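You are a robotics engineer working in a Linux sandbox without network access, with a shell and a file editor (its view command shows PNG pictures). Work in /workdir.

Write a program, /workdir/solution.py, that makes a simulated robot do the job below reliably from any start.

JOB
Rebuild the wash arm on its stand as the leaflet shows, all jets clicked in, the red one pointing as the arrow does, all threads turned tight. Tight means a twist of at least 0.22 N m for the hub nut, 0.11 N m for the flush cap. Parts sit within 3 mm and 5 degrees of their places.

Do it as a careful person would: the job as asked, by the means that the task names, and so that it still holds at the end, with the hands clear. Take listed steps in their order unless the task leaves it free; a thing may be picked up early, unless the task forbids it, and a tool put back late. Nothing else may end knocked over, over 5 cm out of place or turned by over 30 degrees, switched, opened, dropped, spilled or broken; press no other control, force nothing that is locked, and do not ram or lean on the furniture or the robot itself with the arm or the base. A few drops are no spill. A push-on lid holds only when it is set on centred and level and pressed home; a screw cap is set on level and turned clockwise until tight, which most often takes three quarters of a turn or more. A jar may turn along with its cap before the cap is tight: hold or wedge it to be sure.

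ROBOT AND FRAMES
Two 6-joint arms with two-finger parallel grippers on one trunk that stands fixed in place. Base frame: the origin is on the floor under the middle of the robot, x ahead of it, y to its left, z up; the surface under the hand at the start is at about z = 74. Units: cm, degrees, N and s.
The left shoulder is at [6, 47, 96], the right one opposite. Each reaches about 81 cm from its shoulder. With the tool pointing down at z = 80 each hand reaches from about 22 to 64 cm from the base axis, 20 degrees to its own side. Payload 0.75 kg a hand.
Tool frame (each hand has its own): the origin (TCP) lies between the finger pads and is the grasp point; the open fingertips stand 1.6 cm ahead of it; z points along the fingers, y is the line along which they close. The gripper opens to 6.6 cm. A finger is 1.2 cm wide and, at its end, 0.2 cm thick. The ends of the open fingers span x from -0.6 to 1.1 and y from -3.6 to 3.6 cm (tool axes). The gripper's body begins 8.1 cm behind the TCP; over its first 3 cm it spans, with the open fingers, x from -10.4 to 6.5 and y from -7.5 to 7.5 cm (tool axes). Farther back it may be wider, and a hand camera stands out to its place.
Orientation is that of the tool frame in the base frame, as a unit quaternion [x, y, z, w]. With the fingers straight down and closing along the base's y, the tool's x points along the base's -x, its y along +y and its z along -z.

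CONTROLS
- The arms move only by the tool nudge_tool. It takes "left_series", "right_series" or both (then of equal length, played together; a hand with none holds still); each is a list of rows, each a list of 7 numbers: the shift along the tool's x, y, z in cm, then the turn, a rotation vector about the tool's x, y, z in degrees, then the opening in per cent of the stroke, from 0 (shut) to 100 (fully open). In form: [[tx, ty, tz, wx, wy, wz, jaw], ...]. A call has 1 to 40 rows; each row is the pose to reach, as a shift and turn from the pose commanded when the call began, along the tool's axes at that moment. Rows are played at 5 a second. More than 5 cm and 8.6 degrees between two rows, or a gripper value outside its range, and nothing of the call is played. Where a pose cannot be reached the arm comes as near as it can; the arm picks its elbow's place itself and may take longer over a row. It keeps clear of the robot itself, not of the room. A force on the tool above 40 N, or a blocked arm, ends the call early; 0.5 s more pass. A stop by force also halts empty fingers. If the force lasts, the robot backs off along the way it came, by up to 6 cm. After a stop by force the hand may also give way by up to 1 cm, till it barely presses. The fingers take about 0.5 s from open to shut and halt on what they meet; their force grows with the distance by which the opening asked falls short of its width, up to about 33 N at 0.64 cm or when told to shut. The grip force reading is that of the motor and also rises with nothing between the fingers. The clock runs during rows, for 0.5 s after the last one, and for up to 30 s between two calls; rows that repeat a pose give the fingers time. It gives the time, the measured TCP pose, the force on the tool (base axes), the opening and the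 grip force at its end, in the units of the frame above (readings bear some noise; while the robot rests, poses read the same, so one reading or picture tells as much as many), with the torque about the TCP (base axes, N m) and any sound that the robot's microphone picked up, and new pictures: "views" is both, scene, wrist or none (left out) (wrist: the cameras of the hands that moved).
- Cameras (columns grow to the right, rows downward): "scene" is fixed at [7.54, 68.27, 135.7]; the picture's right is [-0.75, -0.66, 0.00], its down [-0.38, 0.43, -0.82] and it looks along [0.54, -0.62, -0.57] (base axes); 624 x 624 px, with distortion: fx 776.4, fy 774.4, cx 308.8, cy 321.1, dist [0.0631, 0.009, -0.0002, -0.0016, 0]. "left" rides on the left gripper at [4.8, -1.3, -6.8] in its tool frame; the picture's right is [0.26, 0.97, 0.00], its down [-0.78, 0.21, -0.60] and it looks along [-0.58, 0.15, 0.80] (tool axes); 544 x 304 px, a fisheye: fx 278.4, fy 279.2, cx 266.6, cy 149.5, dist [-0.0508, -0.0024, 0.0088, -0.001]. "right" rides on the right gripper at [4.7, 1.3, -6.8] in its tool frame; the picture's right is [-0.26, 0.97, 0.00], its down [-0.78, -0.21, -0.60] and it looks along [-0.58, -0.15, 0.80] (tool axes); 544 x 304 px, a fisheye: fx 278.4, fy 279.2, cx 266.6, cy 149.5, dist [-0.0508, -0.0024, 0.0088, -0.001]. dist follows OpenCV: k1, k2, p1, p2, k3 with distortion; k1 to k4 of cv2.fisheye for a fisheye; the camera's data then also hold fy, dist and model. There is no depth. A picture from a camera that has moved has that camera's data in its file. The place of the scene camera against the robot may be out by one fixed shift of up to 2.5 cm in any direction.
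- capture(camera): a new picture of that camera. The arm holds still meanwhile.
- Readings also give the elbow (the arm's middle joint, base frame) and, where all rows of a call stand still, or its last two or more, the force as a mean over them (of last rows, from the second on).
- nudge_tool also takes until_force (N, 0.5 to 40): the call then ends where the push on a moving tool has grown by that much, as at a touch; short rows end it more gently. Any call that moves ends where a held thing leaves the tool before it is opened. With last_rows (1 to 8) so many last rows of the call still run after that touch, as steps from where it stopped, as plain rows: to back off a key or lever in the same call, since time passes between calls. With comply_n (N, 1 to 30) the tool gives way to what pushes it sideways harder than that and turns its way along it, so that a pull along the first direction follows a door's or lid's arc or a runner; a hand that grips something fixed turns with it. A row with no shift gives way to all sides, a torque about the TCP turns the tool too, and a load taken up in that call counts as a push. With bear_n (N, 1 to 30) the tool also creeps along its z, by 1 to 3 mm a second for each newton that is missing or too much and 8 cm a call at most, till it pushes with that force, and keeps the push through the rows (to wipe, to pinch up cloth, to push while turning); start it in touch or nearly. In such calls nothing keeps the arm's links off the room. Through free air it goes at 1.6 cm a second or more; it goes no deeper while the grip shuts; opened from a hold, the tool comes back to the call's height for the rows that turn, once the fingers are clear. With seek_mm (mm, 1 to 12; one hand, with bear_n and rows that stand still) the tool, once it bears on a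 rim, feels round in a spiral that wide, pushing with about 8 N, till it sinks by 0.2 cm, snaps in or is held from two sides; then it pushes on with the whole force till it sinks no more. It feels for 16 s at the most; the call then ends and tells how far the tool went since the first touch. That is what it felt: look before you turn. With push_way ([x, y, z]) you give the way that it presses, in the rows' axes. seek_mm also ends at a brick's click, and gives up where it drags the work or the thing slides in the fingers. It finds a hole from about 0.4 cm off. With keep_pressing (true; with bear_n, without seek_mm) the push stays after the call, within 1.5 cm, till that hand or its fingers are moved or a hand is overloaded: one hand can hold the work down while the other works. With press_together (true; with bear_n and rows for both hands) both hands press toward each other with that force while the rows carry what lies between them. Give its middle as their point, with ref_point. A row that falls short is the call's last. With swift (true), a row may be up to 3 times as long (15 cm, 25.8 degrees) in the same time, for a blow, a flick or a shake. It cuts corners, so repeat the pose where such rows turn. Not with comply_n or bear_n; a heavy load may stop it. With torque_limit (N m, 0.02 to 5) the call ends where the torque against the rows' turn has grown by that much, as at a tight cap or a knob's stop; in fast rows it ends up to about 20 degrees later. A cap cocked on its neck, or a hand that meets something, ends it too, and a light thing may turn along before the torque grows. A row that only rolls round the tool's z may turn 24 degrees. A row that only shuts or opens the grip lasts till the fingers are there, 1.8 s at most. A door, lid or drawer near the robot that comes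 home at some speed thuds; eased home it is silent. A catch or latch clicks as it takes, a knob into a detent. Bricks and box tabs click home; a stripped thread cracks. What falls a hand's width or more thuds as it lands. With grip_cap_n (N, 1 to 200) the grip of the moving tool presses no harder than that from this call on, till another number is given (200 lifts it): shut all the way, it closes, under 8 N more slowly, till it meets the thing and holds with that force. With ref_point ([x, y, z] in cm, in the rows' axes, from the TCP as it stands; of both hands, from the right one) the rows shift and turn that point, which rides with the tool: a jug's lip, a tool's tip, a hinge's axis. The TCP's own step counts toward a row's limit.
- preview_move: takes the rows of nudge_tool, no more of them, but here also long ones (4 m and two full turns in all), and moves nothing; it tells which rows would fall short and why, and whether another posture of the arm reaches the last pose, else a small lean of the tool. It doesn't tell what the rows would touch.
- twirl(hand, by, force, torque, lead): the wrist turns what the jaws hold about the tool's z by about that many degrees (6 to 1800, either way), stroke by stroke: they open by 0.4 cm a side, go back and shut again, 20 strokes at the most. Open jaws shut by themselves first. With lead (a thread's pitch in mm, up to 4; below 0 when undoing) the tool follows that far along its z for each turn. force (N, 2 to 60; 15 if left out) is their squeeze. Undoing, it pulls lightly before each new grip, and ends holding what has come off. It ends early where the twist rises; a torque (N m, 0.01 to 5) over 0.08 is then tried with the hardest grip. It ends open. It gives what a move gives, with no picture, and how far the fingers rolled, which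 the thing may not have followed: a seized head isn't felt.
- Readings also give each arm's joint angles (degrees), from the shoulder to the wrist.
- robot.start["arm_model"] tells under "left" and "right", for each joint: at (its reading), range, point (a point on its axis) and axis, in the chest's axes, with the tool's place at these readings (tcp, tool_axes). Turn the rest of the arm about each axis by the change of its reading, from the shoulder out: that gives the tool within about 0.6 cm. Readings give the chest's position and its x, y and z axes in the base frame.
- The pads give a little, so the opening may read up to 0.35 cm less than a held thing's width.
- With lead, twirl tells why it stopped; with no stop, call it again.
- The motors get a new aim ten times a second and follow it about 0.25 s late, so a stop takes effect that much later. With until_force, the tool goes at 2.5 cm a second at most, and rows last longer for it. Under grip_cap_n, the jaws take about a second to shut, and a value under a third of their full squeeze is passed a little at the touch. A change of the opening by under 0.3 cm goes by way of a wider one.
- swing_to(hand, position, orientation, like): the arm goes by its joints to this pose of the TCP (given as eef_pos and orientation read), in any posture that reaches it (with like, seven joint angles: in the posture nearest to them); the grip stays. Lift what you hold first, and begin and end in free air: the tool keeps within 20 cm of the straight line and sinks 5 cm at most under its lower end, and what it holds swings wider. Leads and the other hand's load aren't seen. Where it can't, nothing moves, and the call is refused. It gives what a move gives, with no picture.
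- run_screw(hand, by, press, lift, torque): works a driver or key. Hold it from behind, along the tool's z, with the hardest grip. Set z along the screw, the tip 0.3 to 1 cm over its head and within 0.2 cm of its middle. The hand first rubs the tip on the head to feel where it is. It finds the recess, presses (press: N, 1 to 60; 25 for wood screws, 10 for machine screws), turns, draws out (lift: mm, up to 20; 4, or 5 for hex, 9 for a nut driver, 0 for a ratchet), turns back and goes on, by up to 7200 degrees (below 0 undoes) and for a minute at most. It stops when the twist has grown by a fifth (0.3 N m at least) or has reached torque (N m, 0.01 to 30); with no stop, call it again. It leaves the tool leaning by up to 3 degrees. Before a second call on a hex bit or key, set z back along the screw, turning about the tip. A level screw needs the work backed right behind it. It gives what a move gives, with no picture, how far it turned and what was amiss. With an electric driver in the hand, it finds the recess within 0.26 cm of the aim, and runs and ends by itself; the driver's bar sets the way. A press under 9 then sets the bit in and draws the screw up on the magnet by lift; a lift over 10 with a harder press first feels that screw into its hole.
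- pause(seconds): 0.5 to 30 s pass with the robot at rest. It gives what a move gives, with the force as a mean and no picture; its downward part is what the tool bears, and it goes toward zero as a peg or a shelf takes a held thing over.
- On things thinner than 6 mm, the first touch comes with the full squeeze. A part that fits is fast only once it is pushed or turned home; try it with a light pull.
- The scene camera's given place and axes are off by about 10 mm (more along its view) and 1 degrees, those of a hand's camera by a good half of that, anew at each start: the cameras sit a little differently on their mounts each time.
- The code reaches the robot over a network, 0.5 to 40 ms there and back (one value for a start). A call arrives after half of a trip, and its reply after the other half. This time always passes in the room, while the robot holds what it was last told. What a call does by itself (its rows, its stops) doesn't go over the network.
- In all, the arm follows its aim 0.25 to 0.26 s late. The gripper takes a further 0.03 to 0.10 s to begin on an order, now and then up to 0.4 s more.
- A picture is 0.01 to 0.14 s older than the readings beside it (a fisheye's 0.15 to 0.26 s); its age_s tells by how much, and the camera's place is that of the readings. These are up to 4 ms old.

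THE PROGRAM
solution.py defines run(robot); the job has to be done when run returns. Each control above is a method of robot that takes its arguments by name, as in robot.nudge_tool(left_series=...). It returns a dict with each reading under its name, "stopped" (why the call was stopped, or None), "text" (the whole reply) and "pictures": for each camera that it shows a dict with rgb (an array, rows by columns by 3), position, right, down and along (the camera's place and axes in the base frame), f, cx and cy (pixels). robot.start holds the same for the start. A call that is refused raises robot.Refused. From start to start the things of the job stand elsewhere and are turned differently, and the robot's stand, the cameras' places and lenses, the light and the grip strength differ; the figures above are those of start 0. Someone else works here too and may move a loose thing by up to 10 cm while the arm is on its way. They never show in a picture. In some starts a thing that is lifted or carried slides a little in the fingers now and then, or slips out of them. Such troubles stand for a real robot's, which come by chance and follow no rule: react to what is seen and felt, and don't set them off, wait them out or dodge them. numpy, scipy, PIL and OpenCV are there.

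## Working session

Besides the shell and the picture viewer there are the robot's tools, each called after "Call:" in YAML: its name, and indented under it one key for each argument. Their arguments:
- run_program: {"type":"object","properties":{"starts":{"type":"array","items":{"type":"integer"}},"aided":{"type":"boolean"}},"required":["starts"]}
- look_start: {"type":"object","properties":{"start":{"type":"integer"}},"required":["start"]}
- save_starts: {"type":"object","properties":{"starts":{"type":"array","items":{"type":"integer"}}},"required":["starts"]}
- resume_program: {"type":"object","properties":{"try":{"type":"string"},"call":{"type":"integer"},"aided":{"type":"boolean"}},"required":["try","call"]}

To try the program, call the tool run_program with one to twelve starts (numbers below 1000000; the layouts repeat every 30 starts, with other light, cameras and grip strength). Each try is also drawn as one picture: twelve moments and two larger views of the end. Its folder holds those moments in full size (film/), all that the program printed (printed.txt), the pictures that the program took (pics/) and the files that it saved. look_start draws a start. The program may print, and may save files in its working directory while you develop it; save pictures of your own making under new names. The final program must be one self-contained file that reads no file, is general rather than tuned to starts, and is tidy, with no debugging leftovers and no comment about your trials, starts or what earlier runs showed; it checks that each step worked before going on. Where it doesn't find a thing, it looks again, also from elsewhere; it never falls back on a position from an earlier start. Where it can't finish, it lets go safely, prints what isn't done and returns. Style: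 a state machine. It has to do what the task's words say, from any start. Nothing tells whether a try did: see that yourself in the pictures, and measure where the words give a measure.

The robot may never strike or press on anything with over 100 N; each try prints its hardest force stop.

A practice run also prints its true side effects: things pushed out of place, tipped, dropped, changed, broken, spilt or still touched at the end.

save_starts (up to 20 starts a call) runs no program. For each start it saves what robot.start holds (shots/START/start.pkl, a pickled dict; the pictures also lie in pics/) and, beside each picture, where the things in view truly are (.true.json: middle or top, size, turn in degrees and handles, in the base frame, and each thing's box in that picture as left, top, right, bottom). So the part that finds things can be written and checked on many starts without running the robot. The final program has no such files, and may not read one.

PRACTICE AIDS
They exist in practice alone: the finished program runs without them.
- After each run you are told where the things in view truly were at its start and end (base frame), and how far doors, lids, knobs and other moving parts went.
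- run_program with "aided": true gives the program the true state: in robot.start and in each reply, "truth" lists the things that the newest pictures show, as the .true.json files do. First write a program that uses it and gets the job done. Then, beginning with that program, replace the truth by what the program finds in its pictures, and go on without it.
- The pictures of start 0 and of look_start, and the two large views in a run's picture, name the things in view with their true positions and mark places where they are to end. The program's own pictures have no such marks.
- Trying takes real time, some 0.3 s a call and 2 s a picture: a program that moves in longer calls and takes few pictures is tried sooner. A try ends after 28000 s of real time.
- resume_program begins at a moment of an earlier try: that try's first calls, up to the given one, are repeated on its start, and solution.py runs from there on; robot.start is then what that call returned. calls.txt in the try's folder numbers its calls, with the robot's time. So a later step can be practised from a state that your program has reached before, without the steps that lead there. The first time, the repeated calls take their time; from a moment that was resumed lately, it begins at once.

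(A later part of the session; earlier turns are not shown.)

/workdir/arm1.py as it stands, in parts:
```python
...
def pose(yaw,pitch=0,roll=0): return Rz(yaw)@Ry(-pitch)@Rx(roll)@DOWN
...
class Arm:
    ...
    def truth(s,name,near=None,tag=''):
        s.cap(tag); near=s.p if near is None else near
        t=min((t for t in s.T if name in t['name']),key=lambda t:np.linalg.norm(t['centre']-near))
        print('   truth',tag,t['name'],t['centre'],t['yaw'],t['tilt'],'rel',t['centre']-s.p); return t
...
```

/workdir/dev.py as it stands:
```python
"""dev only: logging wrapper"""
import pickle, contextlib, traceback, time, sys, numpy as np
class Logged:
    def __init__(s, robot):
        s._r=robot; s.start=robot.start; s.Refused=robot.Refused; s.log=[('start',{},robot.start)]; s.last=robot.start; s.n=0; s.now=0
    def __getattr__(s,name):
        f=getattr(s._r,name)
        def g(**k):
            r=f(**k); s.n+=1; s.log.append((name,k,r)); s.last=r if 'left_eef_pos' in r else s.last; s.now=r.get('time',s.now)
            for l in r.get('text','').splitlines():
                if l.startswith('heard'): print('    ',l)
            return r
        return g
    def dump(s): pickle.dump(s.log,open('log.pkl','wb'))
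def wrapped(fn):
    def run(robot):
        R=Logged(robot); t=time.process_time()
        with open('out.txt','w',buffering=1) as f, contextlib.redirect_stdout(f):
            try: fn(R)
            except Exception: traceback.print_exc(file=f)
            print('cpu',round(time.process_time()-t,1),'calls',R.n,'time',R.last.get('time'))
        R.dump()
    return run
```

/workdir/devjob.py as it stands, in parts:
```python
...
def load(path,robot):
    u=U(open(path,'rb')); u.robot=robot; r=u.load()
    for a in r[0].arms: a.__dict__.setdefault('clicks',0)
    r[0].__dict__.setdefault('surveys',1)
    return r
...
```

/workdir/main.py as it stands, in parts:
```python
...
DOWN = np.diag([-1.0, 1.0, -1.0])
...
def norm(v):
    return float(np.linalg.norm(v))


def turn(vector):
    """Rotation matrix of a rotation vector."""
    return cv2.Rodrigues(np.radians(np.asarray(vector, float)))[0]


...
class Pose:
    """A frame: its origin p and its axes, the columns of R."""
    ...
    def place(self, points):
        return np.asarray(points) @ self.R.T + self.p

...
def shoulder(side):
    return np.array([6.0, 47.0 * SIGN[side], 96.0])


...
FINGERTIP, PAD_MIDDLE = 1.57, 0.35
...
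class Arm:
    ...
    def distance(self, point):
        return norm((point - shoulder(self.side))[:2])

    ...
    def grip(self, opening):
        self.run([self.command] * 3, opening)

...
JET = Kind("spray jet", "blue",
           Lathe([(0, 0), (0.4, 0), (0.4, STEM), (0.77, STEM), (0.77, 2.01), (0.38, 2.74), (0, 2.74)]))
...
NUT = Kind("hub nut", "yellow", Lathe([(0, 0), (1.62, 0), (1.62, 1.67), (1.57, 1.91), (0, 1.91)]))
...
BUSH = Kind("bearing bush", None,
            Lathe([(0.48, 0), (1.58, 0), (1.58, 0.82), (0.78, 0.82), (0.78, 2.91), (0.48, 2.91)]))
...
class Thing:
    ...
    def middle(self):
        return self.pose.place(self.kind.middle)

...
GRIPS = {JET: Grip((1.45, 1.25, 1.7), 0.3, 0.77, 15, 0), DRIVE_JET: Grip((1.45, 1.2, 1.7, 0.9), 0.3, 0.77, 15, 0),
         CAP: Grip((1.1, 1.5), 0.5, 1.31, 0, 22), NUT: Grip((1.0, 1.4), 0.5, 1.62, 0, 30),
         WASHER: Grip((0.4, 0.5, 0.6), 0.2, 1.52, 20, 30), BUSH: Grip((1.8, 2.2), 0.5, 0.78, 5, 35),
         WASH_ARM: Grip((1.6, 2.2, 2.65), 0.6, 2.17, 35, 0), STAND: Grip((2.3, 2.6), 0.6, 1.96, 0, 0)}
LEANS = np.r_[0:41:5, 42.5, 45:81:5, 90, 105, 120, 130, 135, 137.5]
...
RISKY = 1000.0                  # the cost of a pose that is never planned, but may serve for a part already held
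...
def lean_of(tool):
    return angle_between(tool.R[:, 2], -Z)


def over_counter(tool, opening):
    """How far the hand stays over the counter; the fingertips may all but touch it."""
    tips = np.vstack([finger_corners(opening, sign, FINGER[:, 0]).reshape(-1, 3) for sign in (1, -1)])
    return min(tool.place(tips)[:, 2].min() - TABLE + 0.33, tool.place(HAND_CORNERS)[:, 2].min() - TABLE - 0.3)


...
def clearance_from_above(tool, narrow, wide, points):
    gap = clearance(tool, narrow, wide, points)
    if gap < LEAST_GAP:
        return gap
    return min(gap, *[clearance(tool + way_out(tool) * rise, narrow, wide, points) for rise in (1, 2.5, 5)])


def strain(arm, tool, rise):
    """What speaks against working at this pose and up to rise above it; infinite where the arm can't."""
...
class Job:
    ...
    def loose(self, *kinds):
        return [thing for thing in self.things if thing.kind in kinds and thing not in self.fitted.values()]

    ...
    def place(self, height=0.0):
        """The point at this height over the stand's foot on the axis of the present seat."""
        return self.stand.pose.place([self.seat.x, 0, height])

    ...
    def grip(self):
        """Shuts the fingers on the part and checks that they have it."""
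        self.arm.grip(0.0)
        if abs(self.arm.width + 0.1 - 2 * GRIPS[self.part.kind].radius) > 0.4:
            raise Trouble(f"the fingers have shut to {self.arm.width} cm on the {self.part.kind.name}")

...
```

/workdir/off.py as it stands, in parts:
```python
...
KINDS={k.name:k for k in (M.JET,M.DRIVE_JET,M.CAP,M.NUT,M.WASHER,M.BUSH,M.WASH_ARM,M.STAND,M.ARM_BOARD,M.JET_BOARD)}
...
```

```bash
cd /workdir; cat t9.py | head -80; cat src/d_shapes.py | sed -n 1,200p
```

```text
# offline: plan the first steps from stored surveys
from off import *
import time
def job(r):
    A,V,T=loaded(r,'fine'); n=lay(r); J=M.Job.__new__(M.Job); J.__init__(Fake(logof(r)[0][2])); J.arms=list(A.values()); J.things=T; out=['== %d'%n]
    for k in range(60):
        t=time.time()
        try:
            st=J.choose()
            if st==J.review or st==J.search: break
            if st==J.drag:
                J.moves[M.STAND]+=1; J.part=J.fitted.get(M.SEATS[1],J.stand); g,sh=M.plan_haul(J.arms,J.stand,J.part,J.shift,J.others(J.part))
                out.append('drag %s %s'%(sh[:2],g and (g.arm.side[0],int(g.lean),int(g.cost))))
                if g is None: break
                J.move_stand(J.stand.pose+sh); continue
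            st=st()
            if st==J.plan_clearing: st=st()
            g=J.grasp; s='%s'%('L' if J.part.pose.tilt>30 else '')+'%s:%s%d c%d'%(J.part.kind.name.split()[0][:2]+J.part.kind.name.split()[1][0],g.arm.side[0],g.lean,g.cost)
            if J.purpose==J.insert:
                tool=M.fitting(g.arm,J.seat,J.stand.pose,g.held,J.others(J.part),g.tool)[1]; J.part.pose=tool@g.held
                if J.part.kind is M.WASH_ARM:
                    E=np.array([(t@g.held).place([[16,1.6,0],[16,-1.6,0],[-16,1.6,0],[-16,-1.6,0]]) for t in M.swept(g.arm,g.tool+10*M.Z,tool+10*M.Z)]); k=np.unravel_index(E[...,0].argmax(),E.shape[:2])
                    out.append('WA %s over %.2f>%.2f ends x %.0f..%.0f(y%.0f)..%.0f minx %.0f miny %.0f'%(s,M.overload(g.arm,g.tool),M.overload(g.arm,tool),E[0,:,0].max(),E[k][0],E[k][1],E[-1,:,0].max(),E[...,0].min(),E[...,1].min()))
                J.fitted[J.seat]=J.part
                J.move_stand(J.stand.pose@M.flat(0,0,180*(J.part.kind is M.WASH_ARM and abs(M.wrap(J.part.pose.yaw-J.stand.pose.yaw))>90),0))
            else:
                J.part.pose=M.stowing(g.arm,J.part.kind,g.held,J.spots,J.others(J.part))[1]; up=len(J.spots[0])==2; s+='>'+('up%d'%J.part.pose.tilt if up else 'side')
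                if up: J.part.pose=M.flat(*J.part.middle[:2],J.part.pose.yaw)
                elif J.part.kind is M.DRIVE_JET: J.part.pose=M.flat(*J.part.middle[:2],M.heading(J.part.axis))@M.on_counter(M.DRIVE_JET,M.turn(M.Y*90)@M.turn(M.Z*(18 if (J.part.pose.R[:,1]@np.cross(M.Z,J.part.axis))>0 else 162)))
            if s[0]=='L' or time.time()-t>6: out.append(s+(' %.0fs'%(time.time()-t))*(time.time()-t>3))
        except M.Trouble as e: out.append(str(e)); break
    return ' | '.join(out)
import sys
pool(job,[r for r in SURVEYS if len(sys.argv)<2 or str(lay(r)) in sys.argv[1:]])


# ---------------------------------------------------------------- shapes of the things

def circle(count, start=0.0):
    a = start + (np.arange(count) + 0.5) * 2 * np.pi / count
    return np.c_[np.cos(a), np.sin(a), 0 * a]


def spaced(a, b, step):
    """Points on the line from a to b, each in the middle of its share."""
    count = max(2, int(round(norm(np.subtract(b, a)) / step)))
    return np.linspace(a, b, 2 * count + 1)[1::2]


class Shape:
    """A solid in a frame of its own, within the box from low to high.

    outline(eye) gives points on the edges that show from there, their tangents, their outward
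    directions and their weights: 1 on the silhouette, CREASE on an edge between two visible faces.
    """

    CREASE = 0.5

    def crossing(self, points, eye):
        """Which lines of sight cross the box, and from what depth to what depth."""
        points, eye = self.frame.local(points), self.frame.local(eye)
        way = (eye - points) / np.linalg.norm(eye - points, axis=1)[:, None] + 1e-9
        a, b = (self.low - points) / way, (self.high - points) / way
        near, far = np.maximum(np.minimum(a, b).max(1), 0.06), np.maximum(a, b).min(1)
        return near < far, points + way * near[:, None], points + way * far[:, None]

    def hides(self, points, eye):
        hit, near, far = self.crossing(points, eye)
        if hit.any():
            hit[hit] = self.inside(np.linspace(near[hit], far[hit], 14)).any(0)
        return hit


class Block(Shape):
    """A box; its edges are used up to the given distance from the corners."""

    def __init__(self, low, high, rounded=0.0):
        self.frame = Pose()
        self.corners = np.array([np.minimum(low, high), np.maximum(low, high)], float)
        self.low, self.high = self.corners[0] + 0.04, self.corners[1] - 0.04
        self.hulls = [np.array([[self.corners[i, 0], self.corners[j, 1], self.corners[k, 2]]
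                                for i, j, k in np.ndindex(2, 2, 2)])]
        edges = []
        for axis, i, j in np.ndindex(2 if rounded else 3, 2, 2):
            along, first, second = np.roll(np.eye(3), -axis, 0)
            base = self.corners[i] * first + self.corners[j] * second
            ends = base + self.corners * along + np.outer([rounded, -rounded], along)
            edges += [(p, along, first * (2 * i - 1), second * (2 * j - 1))
                      for p in spaced(*ends, 0.35 + norm(ends[1] - ends[0]) / 40)]
        self.points, self.tangents, self.first, self.second = np.array(edges).transpose(1, 0, 2)
        x, y, z = (np.linspace(a, b, 2 + int((b - a) / 0.45)) for a, b in self.corners.T)
        self.cloud = np.r_[np.stack(np.meshgrid(x, y, z[-1]), -1).reshape(-1, 3), self.hulls[0]]

    def hides(self, points, eye):
        return self.crossing(points, eye)[0]

    def outline(self, eye):
        a, b = (((eye - self.points) * face).sum(1) > 0 for face in (self.first, self.second))
        return self.points, self.tangents, self.first + self.second, (a ^ b) + self.CREASE * (a & b)


class Lathe(Shape):
    """A solid of revolution; its profile (r, z) runs counter-clockwise round its section."""

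    CELL = 0.02

    def __init__(self, profile, at=(0, 0, 0), axis=Z):
        self.frame, self.profile = Pose(at, swing(Z, axis)), np.array(profile, float)
        radius, height = self.profile.max(0)
        self.low, self.high = np.array([-radius, -radius, 0]), np.array([radius, radius, height])
        self.count = int(12 + 12 * radius)
        self.steps = np.roll(self.profile, -1, 0) - self.profile
        self.normals = self.steps[:, ::-1] * [1, -1] / np.linalg.norm(self.steps, axis=1)[:, None]
        section = np.zeros((int(height / self.CELL) + 12, int(radius / self.CELL) + 6), np.uint8)
        cv2.fillPoly(section, [np.round(self.profile / self.CELL).astype(np.int32) + [0, 5]], 1)
        self.section = cv2.erode(section, np.ones((5, 5), np.uint8)) > 0
        walls = [(a, a + step) for a, step in zip(self.profile, self.steps) if step[1] > 0]
        self.hulls = [self.frame.place(np.vstack([circle(20) * r + Z * z for r, z in wall])) for wall in walls]
        self.cloud = self.frame.place(np.vstack([circle(int(4 + 16 * r)) * r + Z * z for a, b in walls
                                                 for r, z in np.linspace(a, b, 2 + int((b - a)[1] / 0.45))]))
        self.flanks = np.array([(*p, *step, *n) for a, step, n in zip(self.profile, self.steps, self.normals)
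                                if n[0] > 0.1 and norm(step) > 0.25 for p in spaced(a, a + step, 0.25)]
                               ).reshape(-1, 6)

    def inside(self, points):
        rows = np.clip(points[..., 2] / self.CELL + 5.5, 0, self.section.shape[0] - 1)
        columns = np.minimum(np.hypot(points[..., 0], points[..., 1]) / self.CELL + 0.5, self.section.shape[1] - 1)
        return self.section[rows.astype(int), columns.astype(int)]

    def outline(self, eye):
        eye = self.frame.local(eye)
        reach, toward = math.hypot(eye[0], eye[1]) + 1e-9, math.atan2(eye[1], eye[0])
        out = circle(self.count, toward)

        def revolve(rz):
            return rz[:, 0, None, None] * out + rz[:, 1, None, None] * Z
        before = np.roll(self.normals, 1, 0)
        rims, first, second = revolve(self.profile), revolve(before), revolve(self.normals)
        a, b = (((eye - rims) * face).sum(-1) > 0 for face in (first, second))
        sharp = ((before * self.normals).sum(1) < 0.5)[:, None]
        weights = ((a ^ b) + self.CREASE * (a & b & sharp)) * (self.profile[:, :1] > 0)
        parts = [(rims.reshape(-1, 3), np.tile(out[:, [1, 0, 2]] * [-1, 1, 0], (len(rims), 1)),
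                  (first + second).reshape(-1, 3), weights.ravel())]
        r, z, dr, dz, nr, nz = self.flanks.T[:, :, None]
        cosine = (r - nz * (eye[2] - z) / nr) / reach
        for sign in (1, -1):
            angle = toward + sign * np.arccos(np.clip(cosine, -1, 1))
            u = np.cos(angle) * X + np.sin(angle) * Y
            parts.append((u * r + Z * z, u * dr + Z * dz, u * nr + Z * nz, 1.0 * (abs(cosine[:, 0]) < 1)))
        points, tangents, outward, weights = (np.concatenate(column) for column in zip(*parts))
        return self.frame.place(points), tangents @ self.frame.R.T, outward @ self.frame.R.T, weights


class Mouth(Shape):
    """The rim of a round hole in a face that looks up."""

    def __init__(self, at, radius):
        self.at, self.radius, self.hulls, self.cloud = np.array(at, float), radius, [], np.zeros((0, 3))

    def hides(self, points, eye):
        return np.zeros(len(points), bool)

    def outline(self, eye):
        out = circle(20)
        return self.at + out * self.radius, np.cross(Z, out), out, np.full(len(out), 1.0 * (eye[2] > self.at[2]))


class Kind(Shape):
    """A sort of thing: its shapes, with the origin in the middle of its underside, and its colour."""

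    def __init__(self, name, colour, *shapes):
        self.name, self.colour, self.shapes, self.frame = name, colour, shapes, Pose()
        self.cloud = np.vstack([shape.cloud for shape in shapes])
        self.low, self.high = self.cloud.min(0), self.cloud.max(0)
        self.height, self.radius = self.high[2], shapes[0].high[0]
        self.middle = Z * self.height / 2

    def hides(self, points, eye):
        hit = self.crossing(points, eye)[0]
        if hit.any():
            hit[hit] = np.any([shape.hides(points[hit], eye) for shape in self.shapes], 0)
        return hit

    def outline(self, eye):
        columns = [np.concatenate(column) for column in zip(*[shape.outline(eye) for shape in self.shapes])]
        shown = columns[3] > 0
        shown[shown] = ~self.hides(columns[0][shown], eye)
        return [column[shown] for column in columns]


def tube(inner, outer, height, at=(0, 0, 0), axis=Z):
    return Lathe([(inner, 0), (outer, 0), (outer, height), (inner, height)], at, axis)


BAR_TOP, HUB_TOP, STUD_TOP, STUD_X, HOLE_X = 1.73, 2.72, 3.3, 14.32, (-10.5, -7.5, -4.5, 4.5, 7.5, 10.5)
ARROW = np.array([12.1, 0.0, BAR_TOP])
PLATE_TOP, COLLAR_TOP, CRADLE_TOP, LUG_TOP, SPINDLE_TOP = 0.92, 3.09, 3.98, 4.94, 9.13
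BOARD_TOP, STEM = 0.63, 0.77

JET = Kind("spray jet", "blue",
           Lathe([(0, 0), (0.4, 0), (0.4, STEM), (0.77, STEM), (0.77, 2.01), (0.38, 2.74), (0, 2.74)]))
DRIVE_JET = Kind("drive jet", "red",
                 Lathe([(0, 0), (0.4, 0), (0.4, STEM), (0.77, STEM), (0.77, 2.06), (0.39, 2.36), (0, 2.36)]),
                 tube(0, 0.3, 1.62, Z * 1.87, turn(X * 70) @ Z))
CAP = Kind("flush cap", "dark", Lathe([(0, 0), (1.31, 0), (1.31, 1.56), (1.19, 2.05), (0, 2.05)]))
NUT = Kind("hub nut", "yellow", Lathe([(0, 0), (1.62, 0), (1.62, 1.67), (1.57, 1.91), (0, 1.91)]))
WASHER = Kind("thrust washer", "yellow", tube(0.6, 1.52, 0.73))
BUSH = Kind("bearing bush", None,
            Lathe([(0.48, 0), (1.58, 0), (1.58, 0.82), (0.78, 0.82), (0.78, 2.91), (0.48, 2.91)]))
WASH_ARM = Kind("wash arm", None,
                tube(0.82, 2.17, HUB_TOP),
                *[Block((s * 1.4, -1.6, 0), (s * 16, 1.6, BAR_TOP)) for s in (1, -1)],
                *[tube(0, 0.55, STUD_TOP - BAR_TOP, (s * STUD_X, 0, BAR_TOP)) for s in (1, -1)],
                *[Mouth((x, 0, BAR_TOP), 0.45) for x in HOLE_X])
STAND = Kind("stand", "navy",
             Block((-10.98, -4.46, 0), (10.98, 4.46, PLATE_TOP)),
             tube(0, 1.96, COLLAR_TOP - PLATE_TOP, Z * PLATE_TOP),
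             tube(0, 0.46, SPINDLE_TOP - COLLAR_TOP, Z * COLLAR_TOP),
             *[Block((s * 8.46, -2.28, PLATE_TOP), (s * 9.59, 2.28, CRADLE_TOP)) for s in (1, -1)],
             *[Block((s * 8.46, t * 1.73, CRADLE_TOP), (s * 9.59, t * 2.28, LUG_TOP))
               for s in (1, -1) for t in (1, -1)])
ARM_BOARD = Kind("arm board", "green",
                 Block((-16.5, -9, 0), (16.5, 9, BOARD_TOP), 1.5),
                 *[Block((s * 8.57, -7.97, BOARD_TOP), (s * 9.43, -2.05, 1.16)) for s in (1, -1)])
JET_BOARD = Kind("jet board", None,
                 Block((-10.5, -9, 0), (10.5, 9, BOARD_TOP), 1.5),
                 *[tube(0.5, 0.86, 1.06, (x, y, BOARD_TOP)) for x in (-7, -1.5) for y in (-5.5, 0, 5.5)])
BOARDS = (ARM_BOARD, JET_BOARD)
PARTS = (JET, DRIVE_JET, CAP, NUT, WASHER, BUSH)
```

```bash
cd /workdir; export OMP_NUM_THREADS=1 OPENBLAS_NUM_THREADS=1; cat > t43.py <<'E'
import sys, numpy as np, math, time
import devjob as D, main as M
from main import *
class R: pass
def snap(run,n):
    job,name=D.load(f'runs/{run}/snap/{n}.pkl',R()); return job
if __name__=='__main__':
  for run,n,kind,at in (('036_start177',761,JET,(60,-1)),('036_start179',163,BUSH,(68,8)),('036_start172',400,NUT,(44,13))):
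    job=snap(run,n); part=min(job.loose(kind),key=lambda t:norm(t.middle[:2]-at)); print(run,part.middle,part.pose.tilt)
    others=job.others(part); grip=GRIPS[kind]
    for arm in job.arms:
        print(arm.side,arm.distance(part.middle),arm.errors[:6])
        rows=[]
        for lean in np.r_[LEANS,-LEANS]:
            for spin in range(0,360,10):
                Rr=part.pose.R@turn(Z*spin)@turn(Y*lean)@DOWN
                if -Rr[2,2]>0.5 and abs(Rr[2,1])<0.7:
                    for h in grip.heights:
                        tool=Pose(part.pose.place(Z*h)-Rr@[PAD_MIDDLE,0,FINGERTIP-grip.beyond],Rr)
                        s=strain(arm,tool,3.5)
                        if s<RISKY:
                            g=[(clearance_from_above(tool,2*grip.radius,2*(grip.radius+.45)+.2,t.cloud),t.kind.name) for t in others]
                            rows.append((min(g)[0],lean,spin,h,round(s,1),round(over_counter(tool,3),2),min(g)[1],round(lean_of(tool))))
        for r in sorted(rows,reverse=True)[:6]: print('   ',r)
E
python3 t43.py
```

```text
036_start177 [60.43 -1.09 75.37] 0.006044042983871037
left 72.63240810061696 [-0.11  0.34  0.22  1.32  0.11 -2.91]
    (np.float64(0.4245297318525701), np.float64(45.0), 130, 1.7, 20.9, np.float64(0.42), 'arm board', 45)
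    (np.float64(0.3850487740074836), np.float64(45.0), 120, 1.7, 19.3, np.float64(0.42), 'arm board', 45)
    (np.float64(-0.8113577425552194), np.float64(50.0), 110, 1.7, 19.1, np.float64(-0.81), 'arm board', 50)
right 71.20875888431907 [ 0.53 -0.26  0.65 -0.83 -1.78 -2.14]
    (np.float64(-0.3825676609765708), np.float64(-40.0), 30, 1.7, 18.8, np.float64(1.47), 'flush cap', 40)
    (np.float64(-0.5073077069879265), np.float64(-40.0), 20, 1.7, 19.1, np.float64(1.47), 'flush cap', 40)
    (np.float64(-0.5432645633982093), np.float64(-40.0), 30, 1.45, 20.8, np.float64(1.22), 'flush cap', 40)
    (np.float64(-0.9785638309105217), np.float64(-42.5), 30, 1.7, 9.6, np.float64(1.46), 'flush cap', 43)
    (np.float64(-1.0986195401359216), np.float64(-42.5), 20, 1.7, 9.9, np.float64(1.46), 'flush cap', 43)
    (np.float64(-1.1474613828144435), np.float64(-42.5), 30, 1.45, 11.6, np.float64(1.21), 'flush cap', 43)
036_start179 [67.92  8.49 75.43] 0.009891742923783498
left 72.9214045863504 [-0.15  0.68 -0.05  1.8   1.89  0.84]
right 83.14488133773902 [ 0.11  0.06 -0.16  0.66  1.25 -2.69]
036_start172 [44.3  12.96 75.42] 158.59277472675575
left 51.238424628195965 [-1.58  0.29 -0.36  3.97 -2.99 -1.32]
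    (np.float64(-0.21237132317930305), np.float64(-120.0), 70, 1.4, 0.0, np.float64(0.56), 'wash arm', 39)
    (np.float64(-0.25822599469955965), np.float64(-120.0), 90, 1.4, 0.0, np.float64(0.55), 'wash arm', 39)
    (np.float64(-0.30291380620780084), np.float64(-120.0), 100, 1.0, 0.0, np.float64(0.3), 'arm board', 40)
    (np.float64(-0.3445831772224817), np.float64(-120.0), 90, 1.0, 0.0, np.float64(0.93), 'wash arm', 39)
    (np.float64(-0.4503378052194089), np.float64(137.5), 210, 1.0, 3.4, np.float64(0.58), 'stand', 32)
    (np.float64(-0.4503378052194107), np.float64(-137.5), 30, 1.0, 3.9, np.float64(0.61), 'stand', 32)
right 71.14701358103254 [-1.43  0.26  0.71  2.86  0.88 -0.65]
    (np.float64(-3.492873040585789), np.float64(135.0), 150, 1.4, 20.4, np.float64(-1.44), 'wash arm', 55)
    (np.float64(-3.4928730405857906), np.float64(135.0), 150, 1.0, 14.8, np.float64(-1.07), 'wash arm', 55)
    (np.float64(-3.4928730405857915), np.float64(137.5), 150, 1.4, 18.4, np.float64(-1.0), 'wash arm', 53)
    (np.float64(-3.492873040585794), np.float64(137.5), 150, 1.0, 12.8, np.float64(-0.63), 'wash arm', 53)
    (np.float64(-3.7222243677353815), np.float64(-137.5), 330, 1.0, 14.2, np.float64(-3.72), 'arm board', 53)
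    (np.float64(-4.0946282860325764), np.float64(-137.5), 330, 1.4, 19.8, np.float64(-4.09), 'arm board', 53)
```

```bash
cd /workdir; export OMP_NUM_THREADS=1 OPENBLAS_NUM_THREADS=1; cat off.py t28.py t31.py; python3 - <<'E'
import pickle
L=pickle.load(open('runs/036_start179/log.pkl','rb'))
m=L[0][2]['arm_model']['left']
print(m if not isinstance(m,dict) else {k:(v if k!='joints' else [j['range'] for j in v]) for k,v in m.items()})
E
sed -n 100,135p runs/036_start169/out.txt | cut -c1-190; ls shots | head -50 | tr '\n' ' '
```

```text
"""dev only: offline access to logged runs"""
import pickle, glob, numpy as np, cv2
from tools import save, grid, truth
import main as M
np.set_printoptions(precision=2,suppress=True,linewidth=200)
class Fake:
    def __init__(s,start): s.start=start
def logof(run):
    return pickle.load(open(glob.glob(f'/workdir/runs/{run}')[-1]+'/log.pkl','rb'))
def views(run):
    L=logof(run); R=Fake(L[0][2]); A={s:M.Arm(R,s) for s in M.SIGN}; V=[]
    for name,k,r in L:
        if name=='capture':
            a=A[k['camera']]; v=M.View(a,r['pictures'][a.side]); V.append(v)
        elif 'left_eef_pos' in r:
            for a in A.values(): a.read(r)
    return A,V
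def loaded(run,name='rough'):
    A,V=views(run); C=pickle.load(open(glob.glob(f'/workdir/runs/{run}')[-1]+f'/{name}.pkl','rb'))
    for s,a in A.items(): a.errors,a.expected,a.sureness=C[s]
    for v in V: v.refresh()
    T=[M.Thing(KINDS[k],M.Pose(p,R),M.LEVEL if k in('stand','arm board','jet board') else M.LOOSE) for k,p,R in C.get('things',[])]
    return A,V,T
KINDS={k.name:k for k in (M.JET,M.DRIVE_JET,M.CAP,M.NUT,M.WASHER,M.BUSH,M.WASH_ARM,M.STAND,M.ARM_BOARD,M.JET_BOARD)}
TN={'stand':'service stand'}
def store(run,name,A,T):
    C={s:(a.errors,a.expected,a.sureness) for s,a in A.items()}; C['things']=[(t.kind.name,t.pose.p,t.pose.R) for t in T]
    pickle.dump(C,open(glob.glob(f'/workdir/runs/{run}')[-1]+f'/{name}.pkl','wb'))
def versus(t,n):
    L=[x for x in truth(n) if x['name']==TN.get(t.kind.name,t.kind.name)]
    if not L: return None,None
    x=min(L,key=lambda x:np.linalg.norm(x['centre']-t.middle)); return t.middle-x['centre'],x
def drawn(v,T,s=2,gam=.8):
    im=cv2.resize((255*(v.rgb/255.)**gam).astype(np.uint8),None,fx=s,fy=s,interpolation=cv2.INTER_CUBIC)
    for t in T:
        for e in M.traces(t,[v],T):
            for a,w in zip(e.pixels,e.weights): cv2.circle(im,tuple(np.round(((a+.5)*s-.5)*8).astype(int)),7,(255,0,255) if w==1 else (0,255,255),-1,cv2.LINE_AA,3)
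    return im
def crop(v,T,t,half=40,size=320):
    s=max(2,int(round(size/2/half))); im=drawn(v,T,s); m=v.pixels(t.middle if hasattr(t,'middle') else t); im=cv2.copyMakeBorder(im,*[half*s]*4,cv2.BORDER_CONSTANT); x,y=np.clip(m*s,0,[544*s,304*s]).astype(int)
    return cv2.resize(im[y:y+2*half*s,x:x+2*half*s],(size,size))
SURVEYS=[r.split('/')[-1] for r in sorted(glob.glob('/workdir/runs/01[67]_*'))]
def lay(r): return int(r.split('start')[1])%30
def pool(job,items):
    from multiprocessing import Pool
    cv2.setNumThreads(0)
    with Pool(2) as p:
        for o in p.imap(job,items): print(o,flush=True)
# survey of a run: store, and show crops of a place
import sys; from off import *
import off
def survey(run):
    L=logof(run)[:77]; R=Fake(L[0][2]); A={s:M.Arm(R,s) for s in M.SIGN}; V=[]
    for name,k,r in L:
        if name=='capture': a=A[k['camera']]; V.append(M.View(a,r['pictures'][a.side]))
        elif 'left_eef_pos' in r:
            for a in A.values(): a.read(r)
    return A,V
def stocked(run):
    import devjob as DJ
    A,V=survey(run); n=[int(l.split()[0]) for l in open(f'runs/{run}/snap/index')][1]; J,_=DJ.load(f'runs/{run}/snap/{n}.pkl',None)
    for a in J.arms: A[a.side].errors=a.errors
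    for v in V: v.refresh()
    return A,V,J.things
if __name__=='__main__':
    A,V,T=stocked(sys.argv[1]); p=np.array(sys.argv[2:5],float)
    W=[v for v in V if v.sees(p)]
    save('a',grid([crop(v,[],p,40,240) for v in W],4)); print(len(W))
# stock-taking on all surveys vs truth. arg 'new' recomputes
import sys,os; from t28 import *
RUNS=SURVEYS+[r.split('/')[-1] for r in sorted(glob.glob('/workdir/runs/03[23]_*'))]+['031_start103','031_start97','026_start88']
def job(run):
    if 'new' in sys.argv or run[:3] in('016','017'):
        if 'new' in sys.argv: A,V=survey(run); T=M.take_stock(V)
        else: A,V,T=loaded(run,'fine')
    else: A,V,T=stocked(run)
    store(run,'fine',A,T); n=lay(run); D=[(t,versus(t,n)[0]) for t in T]; off=np.median([d for t,d in D if d is not None],0); out=[]
    for k,c in M.INVENTORY.items():
        if sum(t.kind is k for t in T)<c: out.append('MISSING '+k.name)
    for t,d in D:
        if d is not None and M.norm(d-off)>0.8 and t.kind not in M.BOARDS: out.append('%s at %s off %s'%(t.kind.name,t.middle.round(1),(d-off).round(1)))
        elif t.pose.tilt>1 and t.kind in M.PARTS: out.append('%s t%.0f'%(t.kind.name.split()[-1],t.pose.tilt))
    return '%s L%d '%(run,n)+'; '.join(out)
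if __name__=='__main__': pool(job,[r for r in RUNS if not any(a.isdigit() for a in sys.argv) or str(lay(r)) in sys.argv])
{'at': [56.28, 36.78, 0.0, 48.67, 0.14, 95.59, 55.94], 'range': [[-175.0, 175.0], [-104.0, 70.0], [0.0, 0.0], [2.0, 178.0], [-175.0, 175.0], [-105.0, 126.0], [-175.0, 175.0]], 'point': [[6.0, 47.0, -4.8], [6.0, 47.0, 0.0], [6.0, 47.0, 0.0], [18.62, 28.09, 20.46], [29.69, 11.51, 22.05], [35.22, 3.22, 22.84], [35.09, 3.36, 12.37]], 'axis': [[0.0, 0.0, -1.0], [0.8318, 0.5551, 0.0], [0.0, 0.0, 0.0], [0.8318, 0.5551, 0.0], [-0.5534, 0.8292, -0.0794], [0.8319, 0.5549, -0.0025], [0.0121, -0.0137, 0.9998]], 'slides': [False, False, False, False, False, False, False], 'tcp': [34.98, 3.49, 2.87], 'tool_axes': [[-0.9999, 0.0054, 0.0114], [0.0056, 0.9999, 0.0136], [-0.0114, 0.0137, -0.9998]]}
    sink miss [ 0.01  0.1  -0.34]
    land n4 miss [-0.07  0.11 -0.34]
    #224 held 0.62/0.62 [ 1.09 -0.04  2.52] d [ 0.01 -0.   -0.  ] [ 0.   0.  -0.2]
    #224 stand 0.46 d [-0.   -0.01  0.  ] z 74.00 dyaw -0.1 tilt 0.0
    land n4 miss [-0.01  0.01  0.09]
    #230 held 0.61/0.61 [ 1.1  -0.04  2.51] d [ 0.01  0.   -0.01] [-0.1  0.1 -0.1]
    #230 stand 0.44 d [ 0.01  0.03 -0.01] z 74.00 dyaw 0.1 tilt 0.0
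    sink miss [0.09 0.   0.17]
[231 t=387.2] lower wash arm 0.0 l 06:36:32
    grip 6.54 -> 6.53 [38.68 -7.7  81.1 ] 
[234 t=393.1] check wash arm 0.0 l 06:36:39
    #237 stand 0.66 d [-0.09 -0.    0.16] z 74.15 dyaw 0.2 tilt 0.2
    #237 on seat wash arm 0 0.63 [-0.13 -0.   -0.1 ] tilt 0.2 yaw 0.3
[237 t=396.4] choose wash arm 0.0 l 06:36:42
[237 t=396.4] plan_fitting thrust washer 0.0 l 06:36:42
    plan left thrust washer [46.48 38.2  74.36] tilt 0 lean 15 cost 5.9 open 4.7 q [-19.  30. 114.  25.  30. 104.] insert  cpu 1.4
[237 t=396.4] pick thrust washer 0.0 l 06:36:43
    #240 part 0.70/0.80 d [0.04 0.03 0.  ] tilt 0.1
    land n3 miss [ 0.08 -0.03 -0.12]
    #246 part 0.61/0.81 d [-0.05 -0.02 -0.  ] tilt 0.4
    sink miss [ 0.1  -0.08 -0.15]
    grip 0.00 -> 3.00 [45.93 37.77 75.74] 
    #250 held 0.60/0.61 [ 0.33 -0.04  1.89] d [ 0.12 -0.04  0.03] [ 1.7  1.1 -0.2]
    #253 held 0.58/0.63 [ 0.37 -0.03  1.88] d [ 0.04  0.01 -0.01] [-0.   2.2  0.3]
[253 t=421.0] insert thrust washer 0.0 l 06:37:04
    #256 held 0.60/0.60 [ 0.36 -0.03  1.97] d [-0.01  0.01  0.09] [-0.2  0.4  0.2]
    #256 stand 0.57 d [ 0.13 -0.    0.11] z 74.11 dyaw -0.1 tilt 0.4
    land n4 miss [-0.   -0.12  0.13]
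    #263 held 0.57/0.63 [ 0.43 -0.    2.04] d [0.08 0.02 0.07] [1.1 5.8 1. ]
    #263 stand 0.69 d [ 0.04 -0.03  0.03] z 74.13 dyaw -0.1 tilt 0.4
    play {} out of reach q6 163 Tz 0.00 w 2.93 [37.43 -6.29 87.76]
thrust washer, insert: the left arm was stopped: out of reach
[267 t=443.6] recover thrust washer 0.0 l 06:37:25
[269 t=446.5] put_down thrust washer 0.0 l 06:37:28
    #272 held 0.64/0.65 [ 0.45 -0.    2.  ] d [ 0.02 -0.   -0.04] [0.5 0.8 0.3]
    land n2 miss [ 0.   -0.36  0.45]
0 1 10 11 12 13 14 15 16 17 18 19 2 20 21 22 23 24 25 26 27 28 29 3 4 5 6 7 8 9 
```

```bash
cd /workdir; export OMP_NUM_THREADS=1 OPENBLAS_NUM_THREADS=1; python3 - <<'E'
from off import *
for n in range(30):
    T=[x for x in truth(n) if x['name'] in KINDS and KINDS[x['name']] in (*M.PARTS,M.WASH_ARM)]
    d=sorted([(round(min(M.norm((np.array(x['centre'])-M.shoulder(s))[:2]) for s in M.SIGN),1),x['name'].split()[-1],tuple(int(v) for v in np.round(x['centre'][:2]))) for x in T],reverse=True)
    print(n,len(T),[(float(a),b,c) for a,b,c in d[:3]])
E
```

```text
0 12 [(70.1, 'jet', (59, 1)), (61.0, 'cap', (62, -23)), (58.4, 'bush', (64, 39))]
1 12 [(65.6, 'nut', (71, 39)), (55.0, 'jet', (61, -41)), (52.8, 'jet', (35, -3))]
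2 12 [(63.1, 'cap', (62, -19)), (61.2, 'jet', (62, -23)), (59.1, 'cap', (65, -45))]
3 12 [(65.3, 'arm', (67, 23)), (64.9, 'jet', (69, -31)), (64.9, 'jet', (54, 3))]
4 12 [(67.3, 'cap', (71, -30)), (60.8, 'jet', (66, -35)), (59.6, 'arm', (65, 37))]
5 11 [(69.4, 'jet', (60, -3)), (66.4, 'jet', (64, -16)), (64.2, 'nut', (64, 20))]
6 12 [(72.1, 'jet', (65, 5)), (70.7, 'bush', (60, 1)), (65.4, 'jet', (60, -10))]
7 12 [(68.1, 'cap', (63, -10)), (66.3, 'arm', (62, 11)), (65.0, 'jet', (65, -19))]
8 12 [(63.9, 'arm', (59, 11)), (60.8, 'jet', (66, -35)), (57.7, 'cap', (50, -9))]
9 12 [(66.5, 'washer', (69, 25)), (63.0, 'jet', (68, -38)), (62.1, 'jet', (63, -21))]
10 12 [(65.0, 'bush', (62, -13)), (59.4, 'jet', (60, -23)), (56.1, 'nut', (58, 26))]
11 12 [(67.0, 'cap', (54, -1)), (63.8, 'jet', (54, 5)), (61.4, 'bush', (66, 35))]
12 12 [(69.0, 'arm', (72, 26)), (61.9, 'cap', (62, -20)), (59.2, 'cap', (64, -37))]
13 12 [(68.4, 'arm', (71, 27)), (62.2, 'jet', (67, -33)), (60.0, 'jet', (44, 0))]
14 12 [(64.0, 'jet', (67, -28)), (63.3, 'jet', (59, -13)), (61.8, 'bush', (67, 37))]
15 12 [(70.2, 'nut', (71, 21)), (60.5, 'jet', (55, -12)), (59.3, 'jet', (45, -2))]
16 12 [(68.6, 'bush', (72, 30)), (62.7, 'jet', (68, -39)), (61.3, 'nut', (54, 9))]
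17 12 [(68.0, 'nut', (68, 20)), (67.6, 'bush', (62, -9)), (65.3, 'cap', (65, -19))]
18 12 [(63.2, 'washer', (66, 28)), (63.2, 'cap', (58, -11)), (59.3, 'jet', (63, -30))]
19 12 [(72.6, 'nut', (76, 28)), (63.7, 'cap', (68, -35)), (61.6, 'jet', (62, -22))]
20 12 [(70.7, 'nut', (75, 30)), (68.9, 'bush', (74, 36)), (65.7, 'jet', (65, -17))]
21 12 [(64.5, 'jet', (66, -23)), (63.4, 'jet', (66, -28)), (61.6, 'jet', (66, -34))]
22 12 [(66.2, 'cap', (72, -38)), (66.0, 'arm', (65, 17)), (64.0, 'bush', (67, 28))]
23 12 [(60.4, 'cap', (57, -14)), (59.2, 'arm', (64, 38)), (56.1, 'jet', (61, -35))]
24 12 [(58.7, 'jet', (64, -40)), (54.8, 'jet', (60, -41)), (54.0, 'washer', (60, 44))]
25 12 [(63.8, 'jet', (69, -37)), (56.0, 'jet', (41, 3)), (53.4, 'arm', (59, 39))]
26 11 [(64.4, 'washer', (69, 34)), (62.7, 'nut', (61, 18)), (57.2, 'arm', (63, 39))]
27 12 [(70.8, 'jet', (60, -1)), (67.1, 'washer', (72, 33)), (63.4, 'bush', (58, 11))]
28 12 [(63.3, 'jet', (69, -37)), (55.8, 'cap', (40, 2)), (53.3, 'arm', (50, 16))]
29 12 [(73.6, 'bush', (68, 8)), (65.4, 'cap', (69, -29)), (63.5, 'jet', (69, -41))]
```

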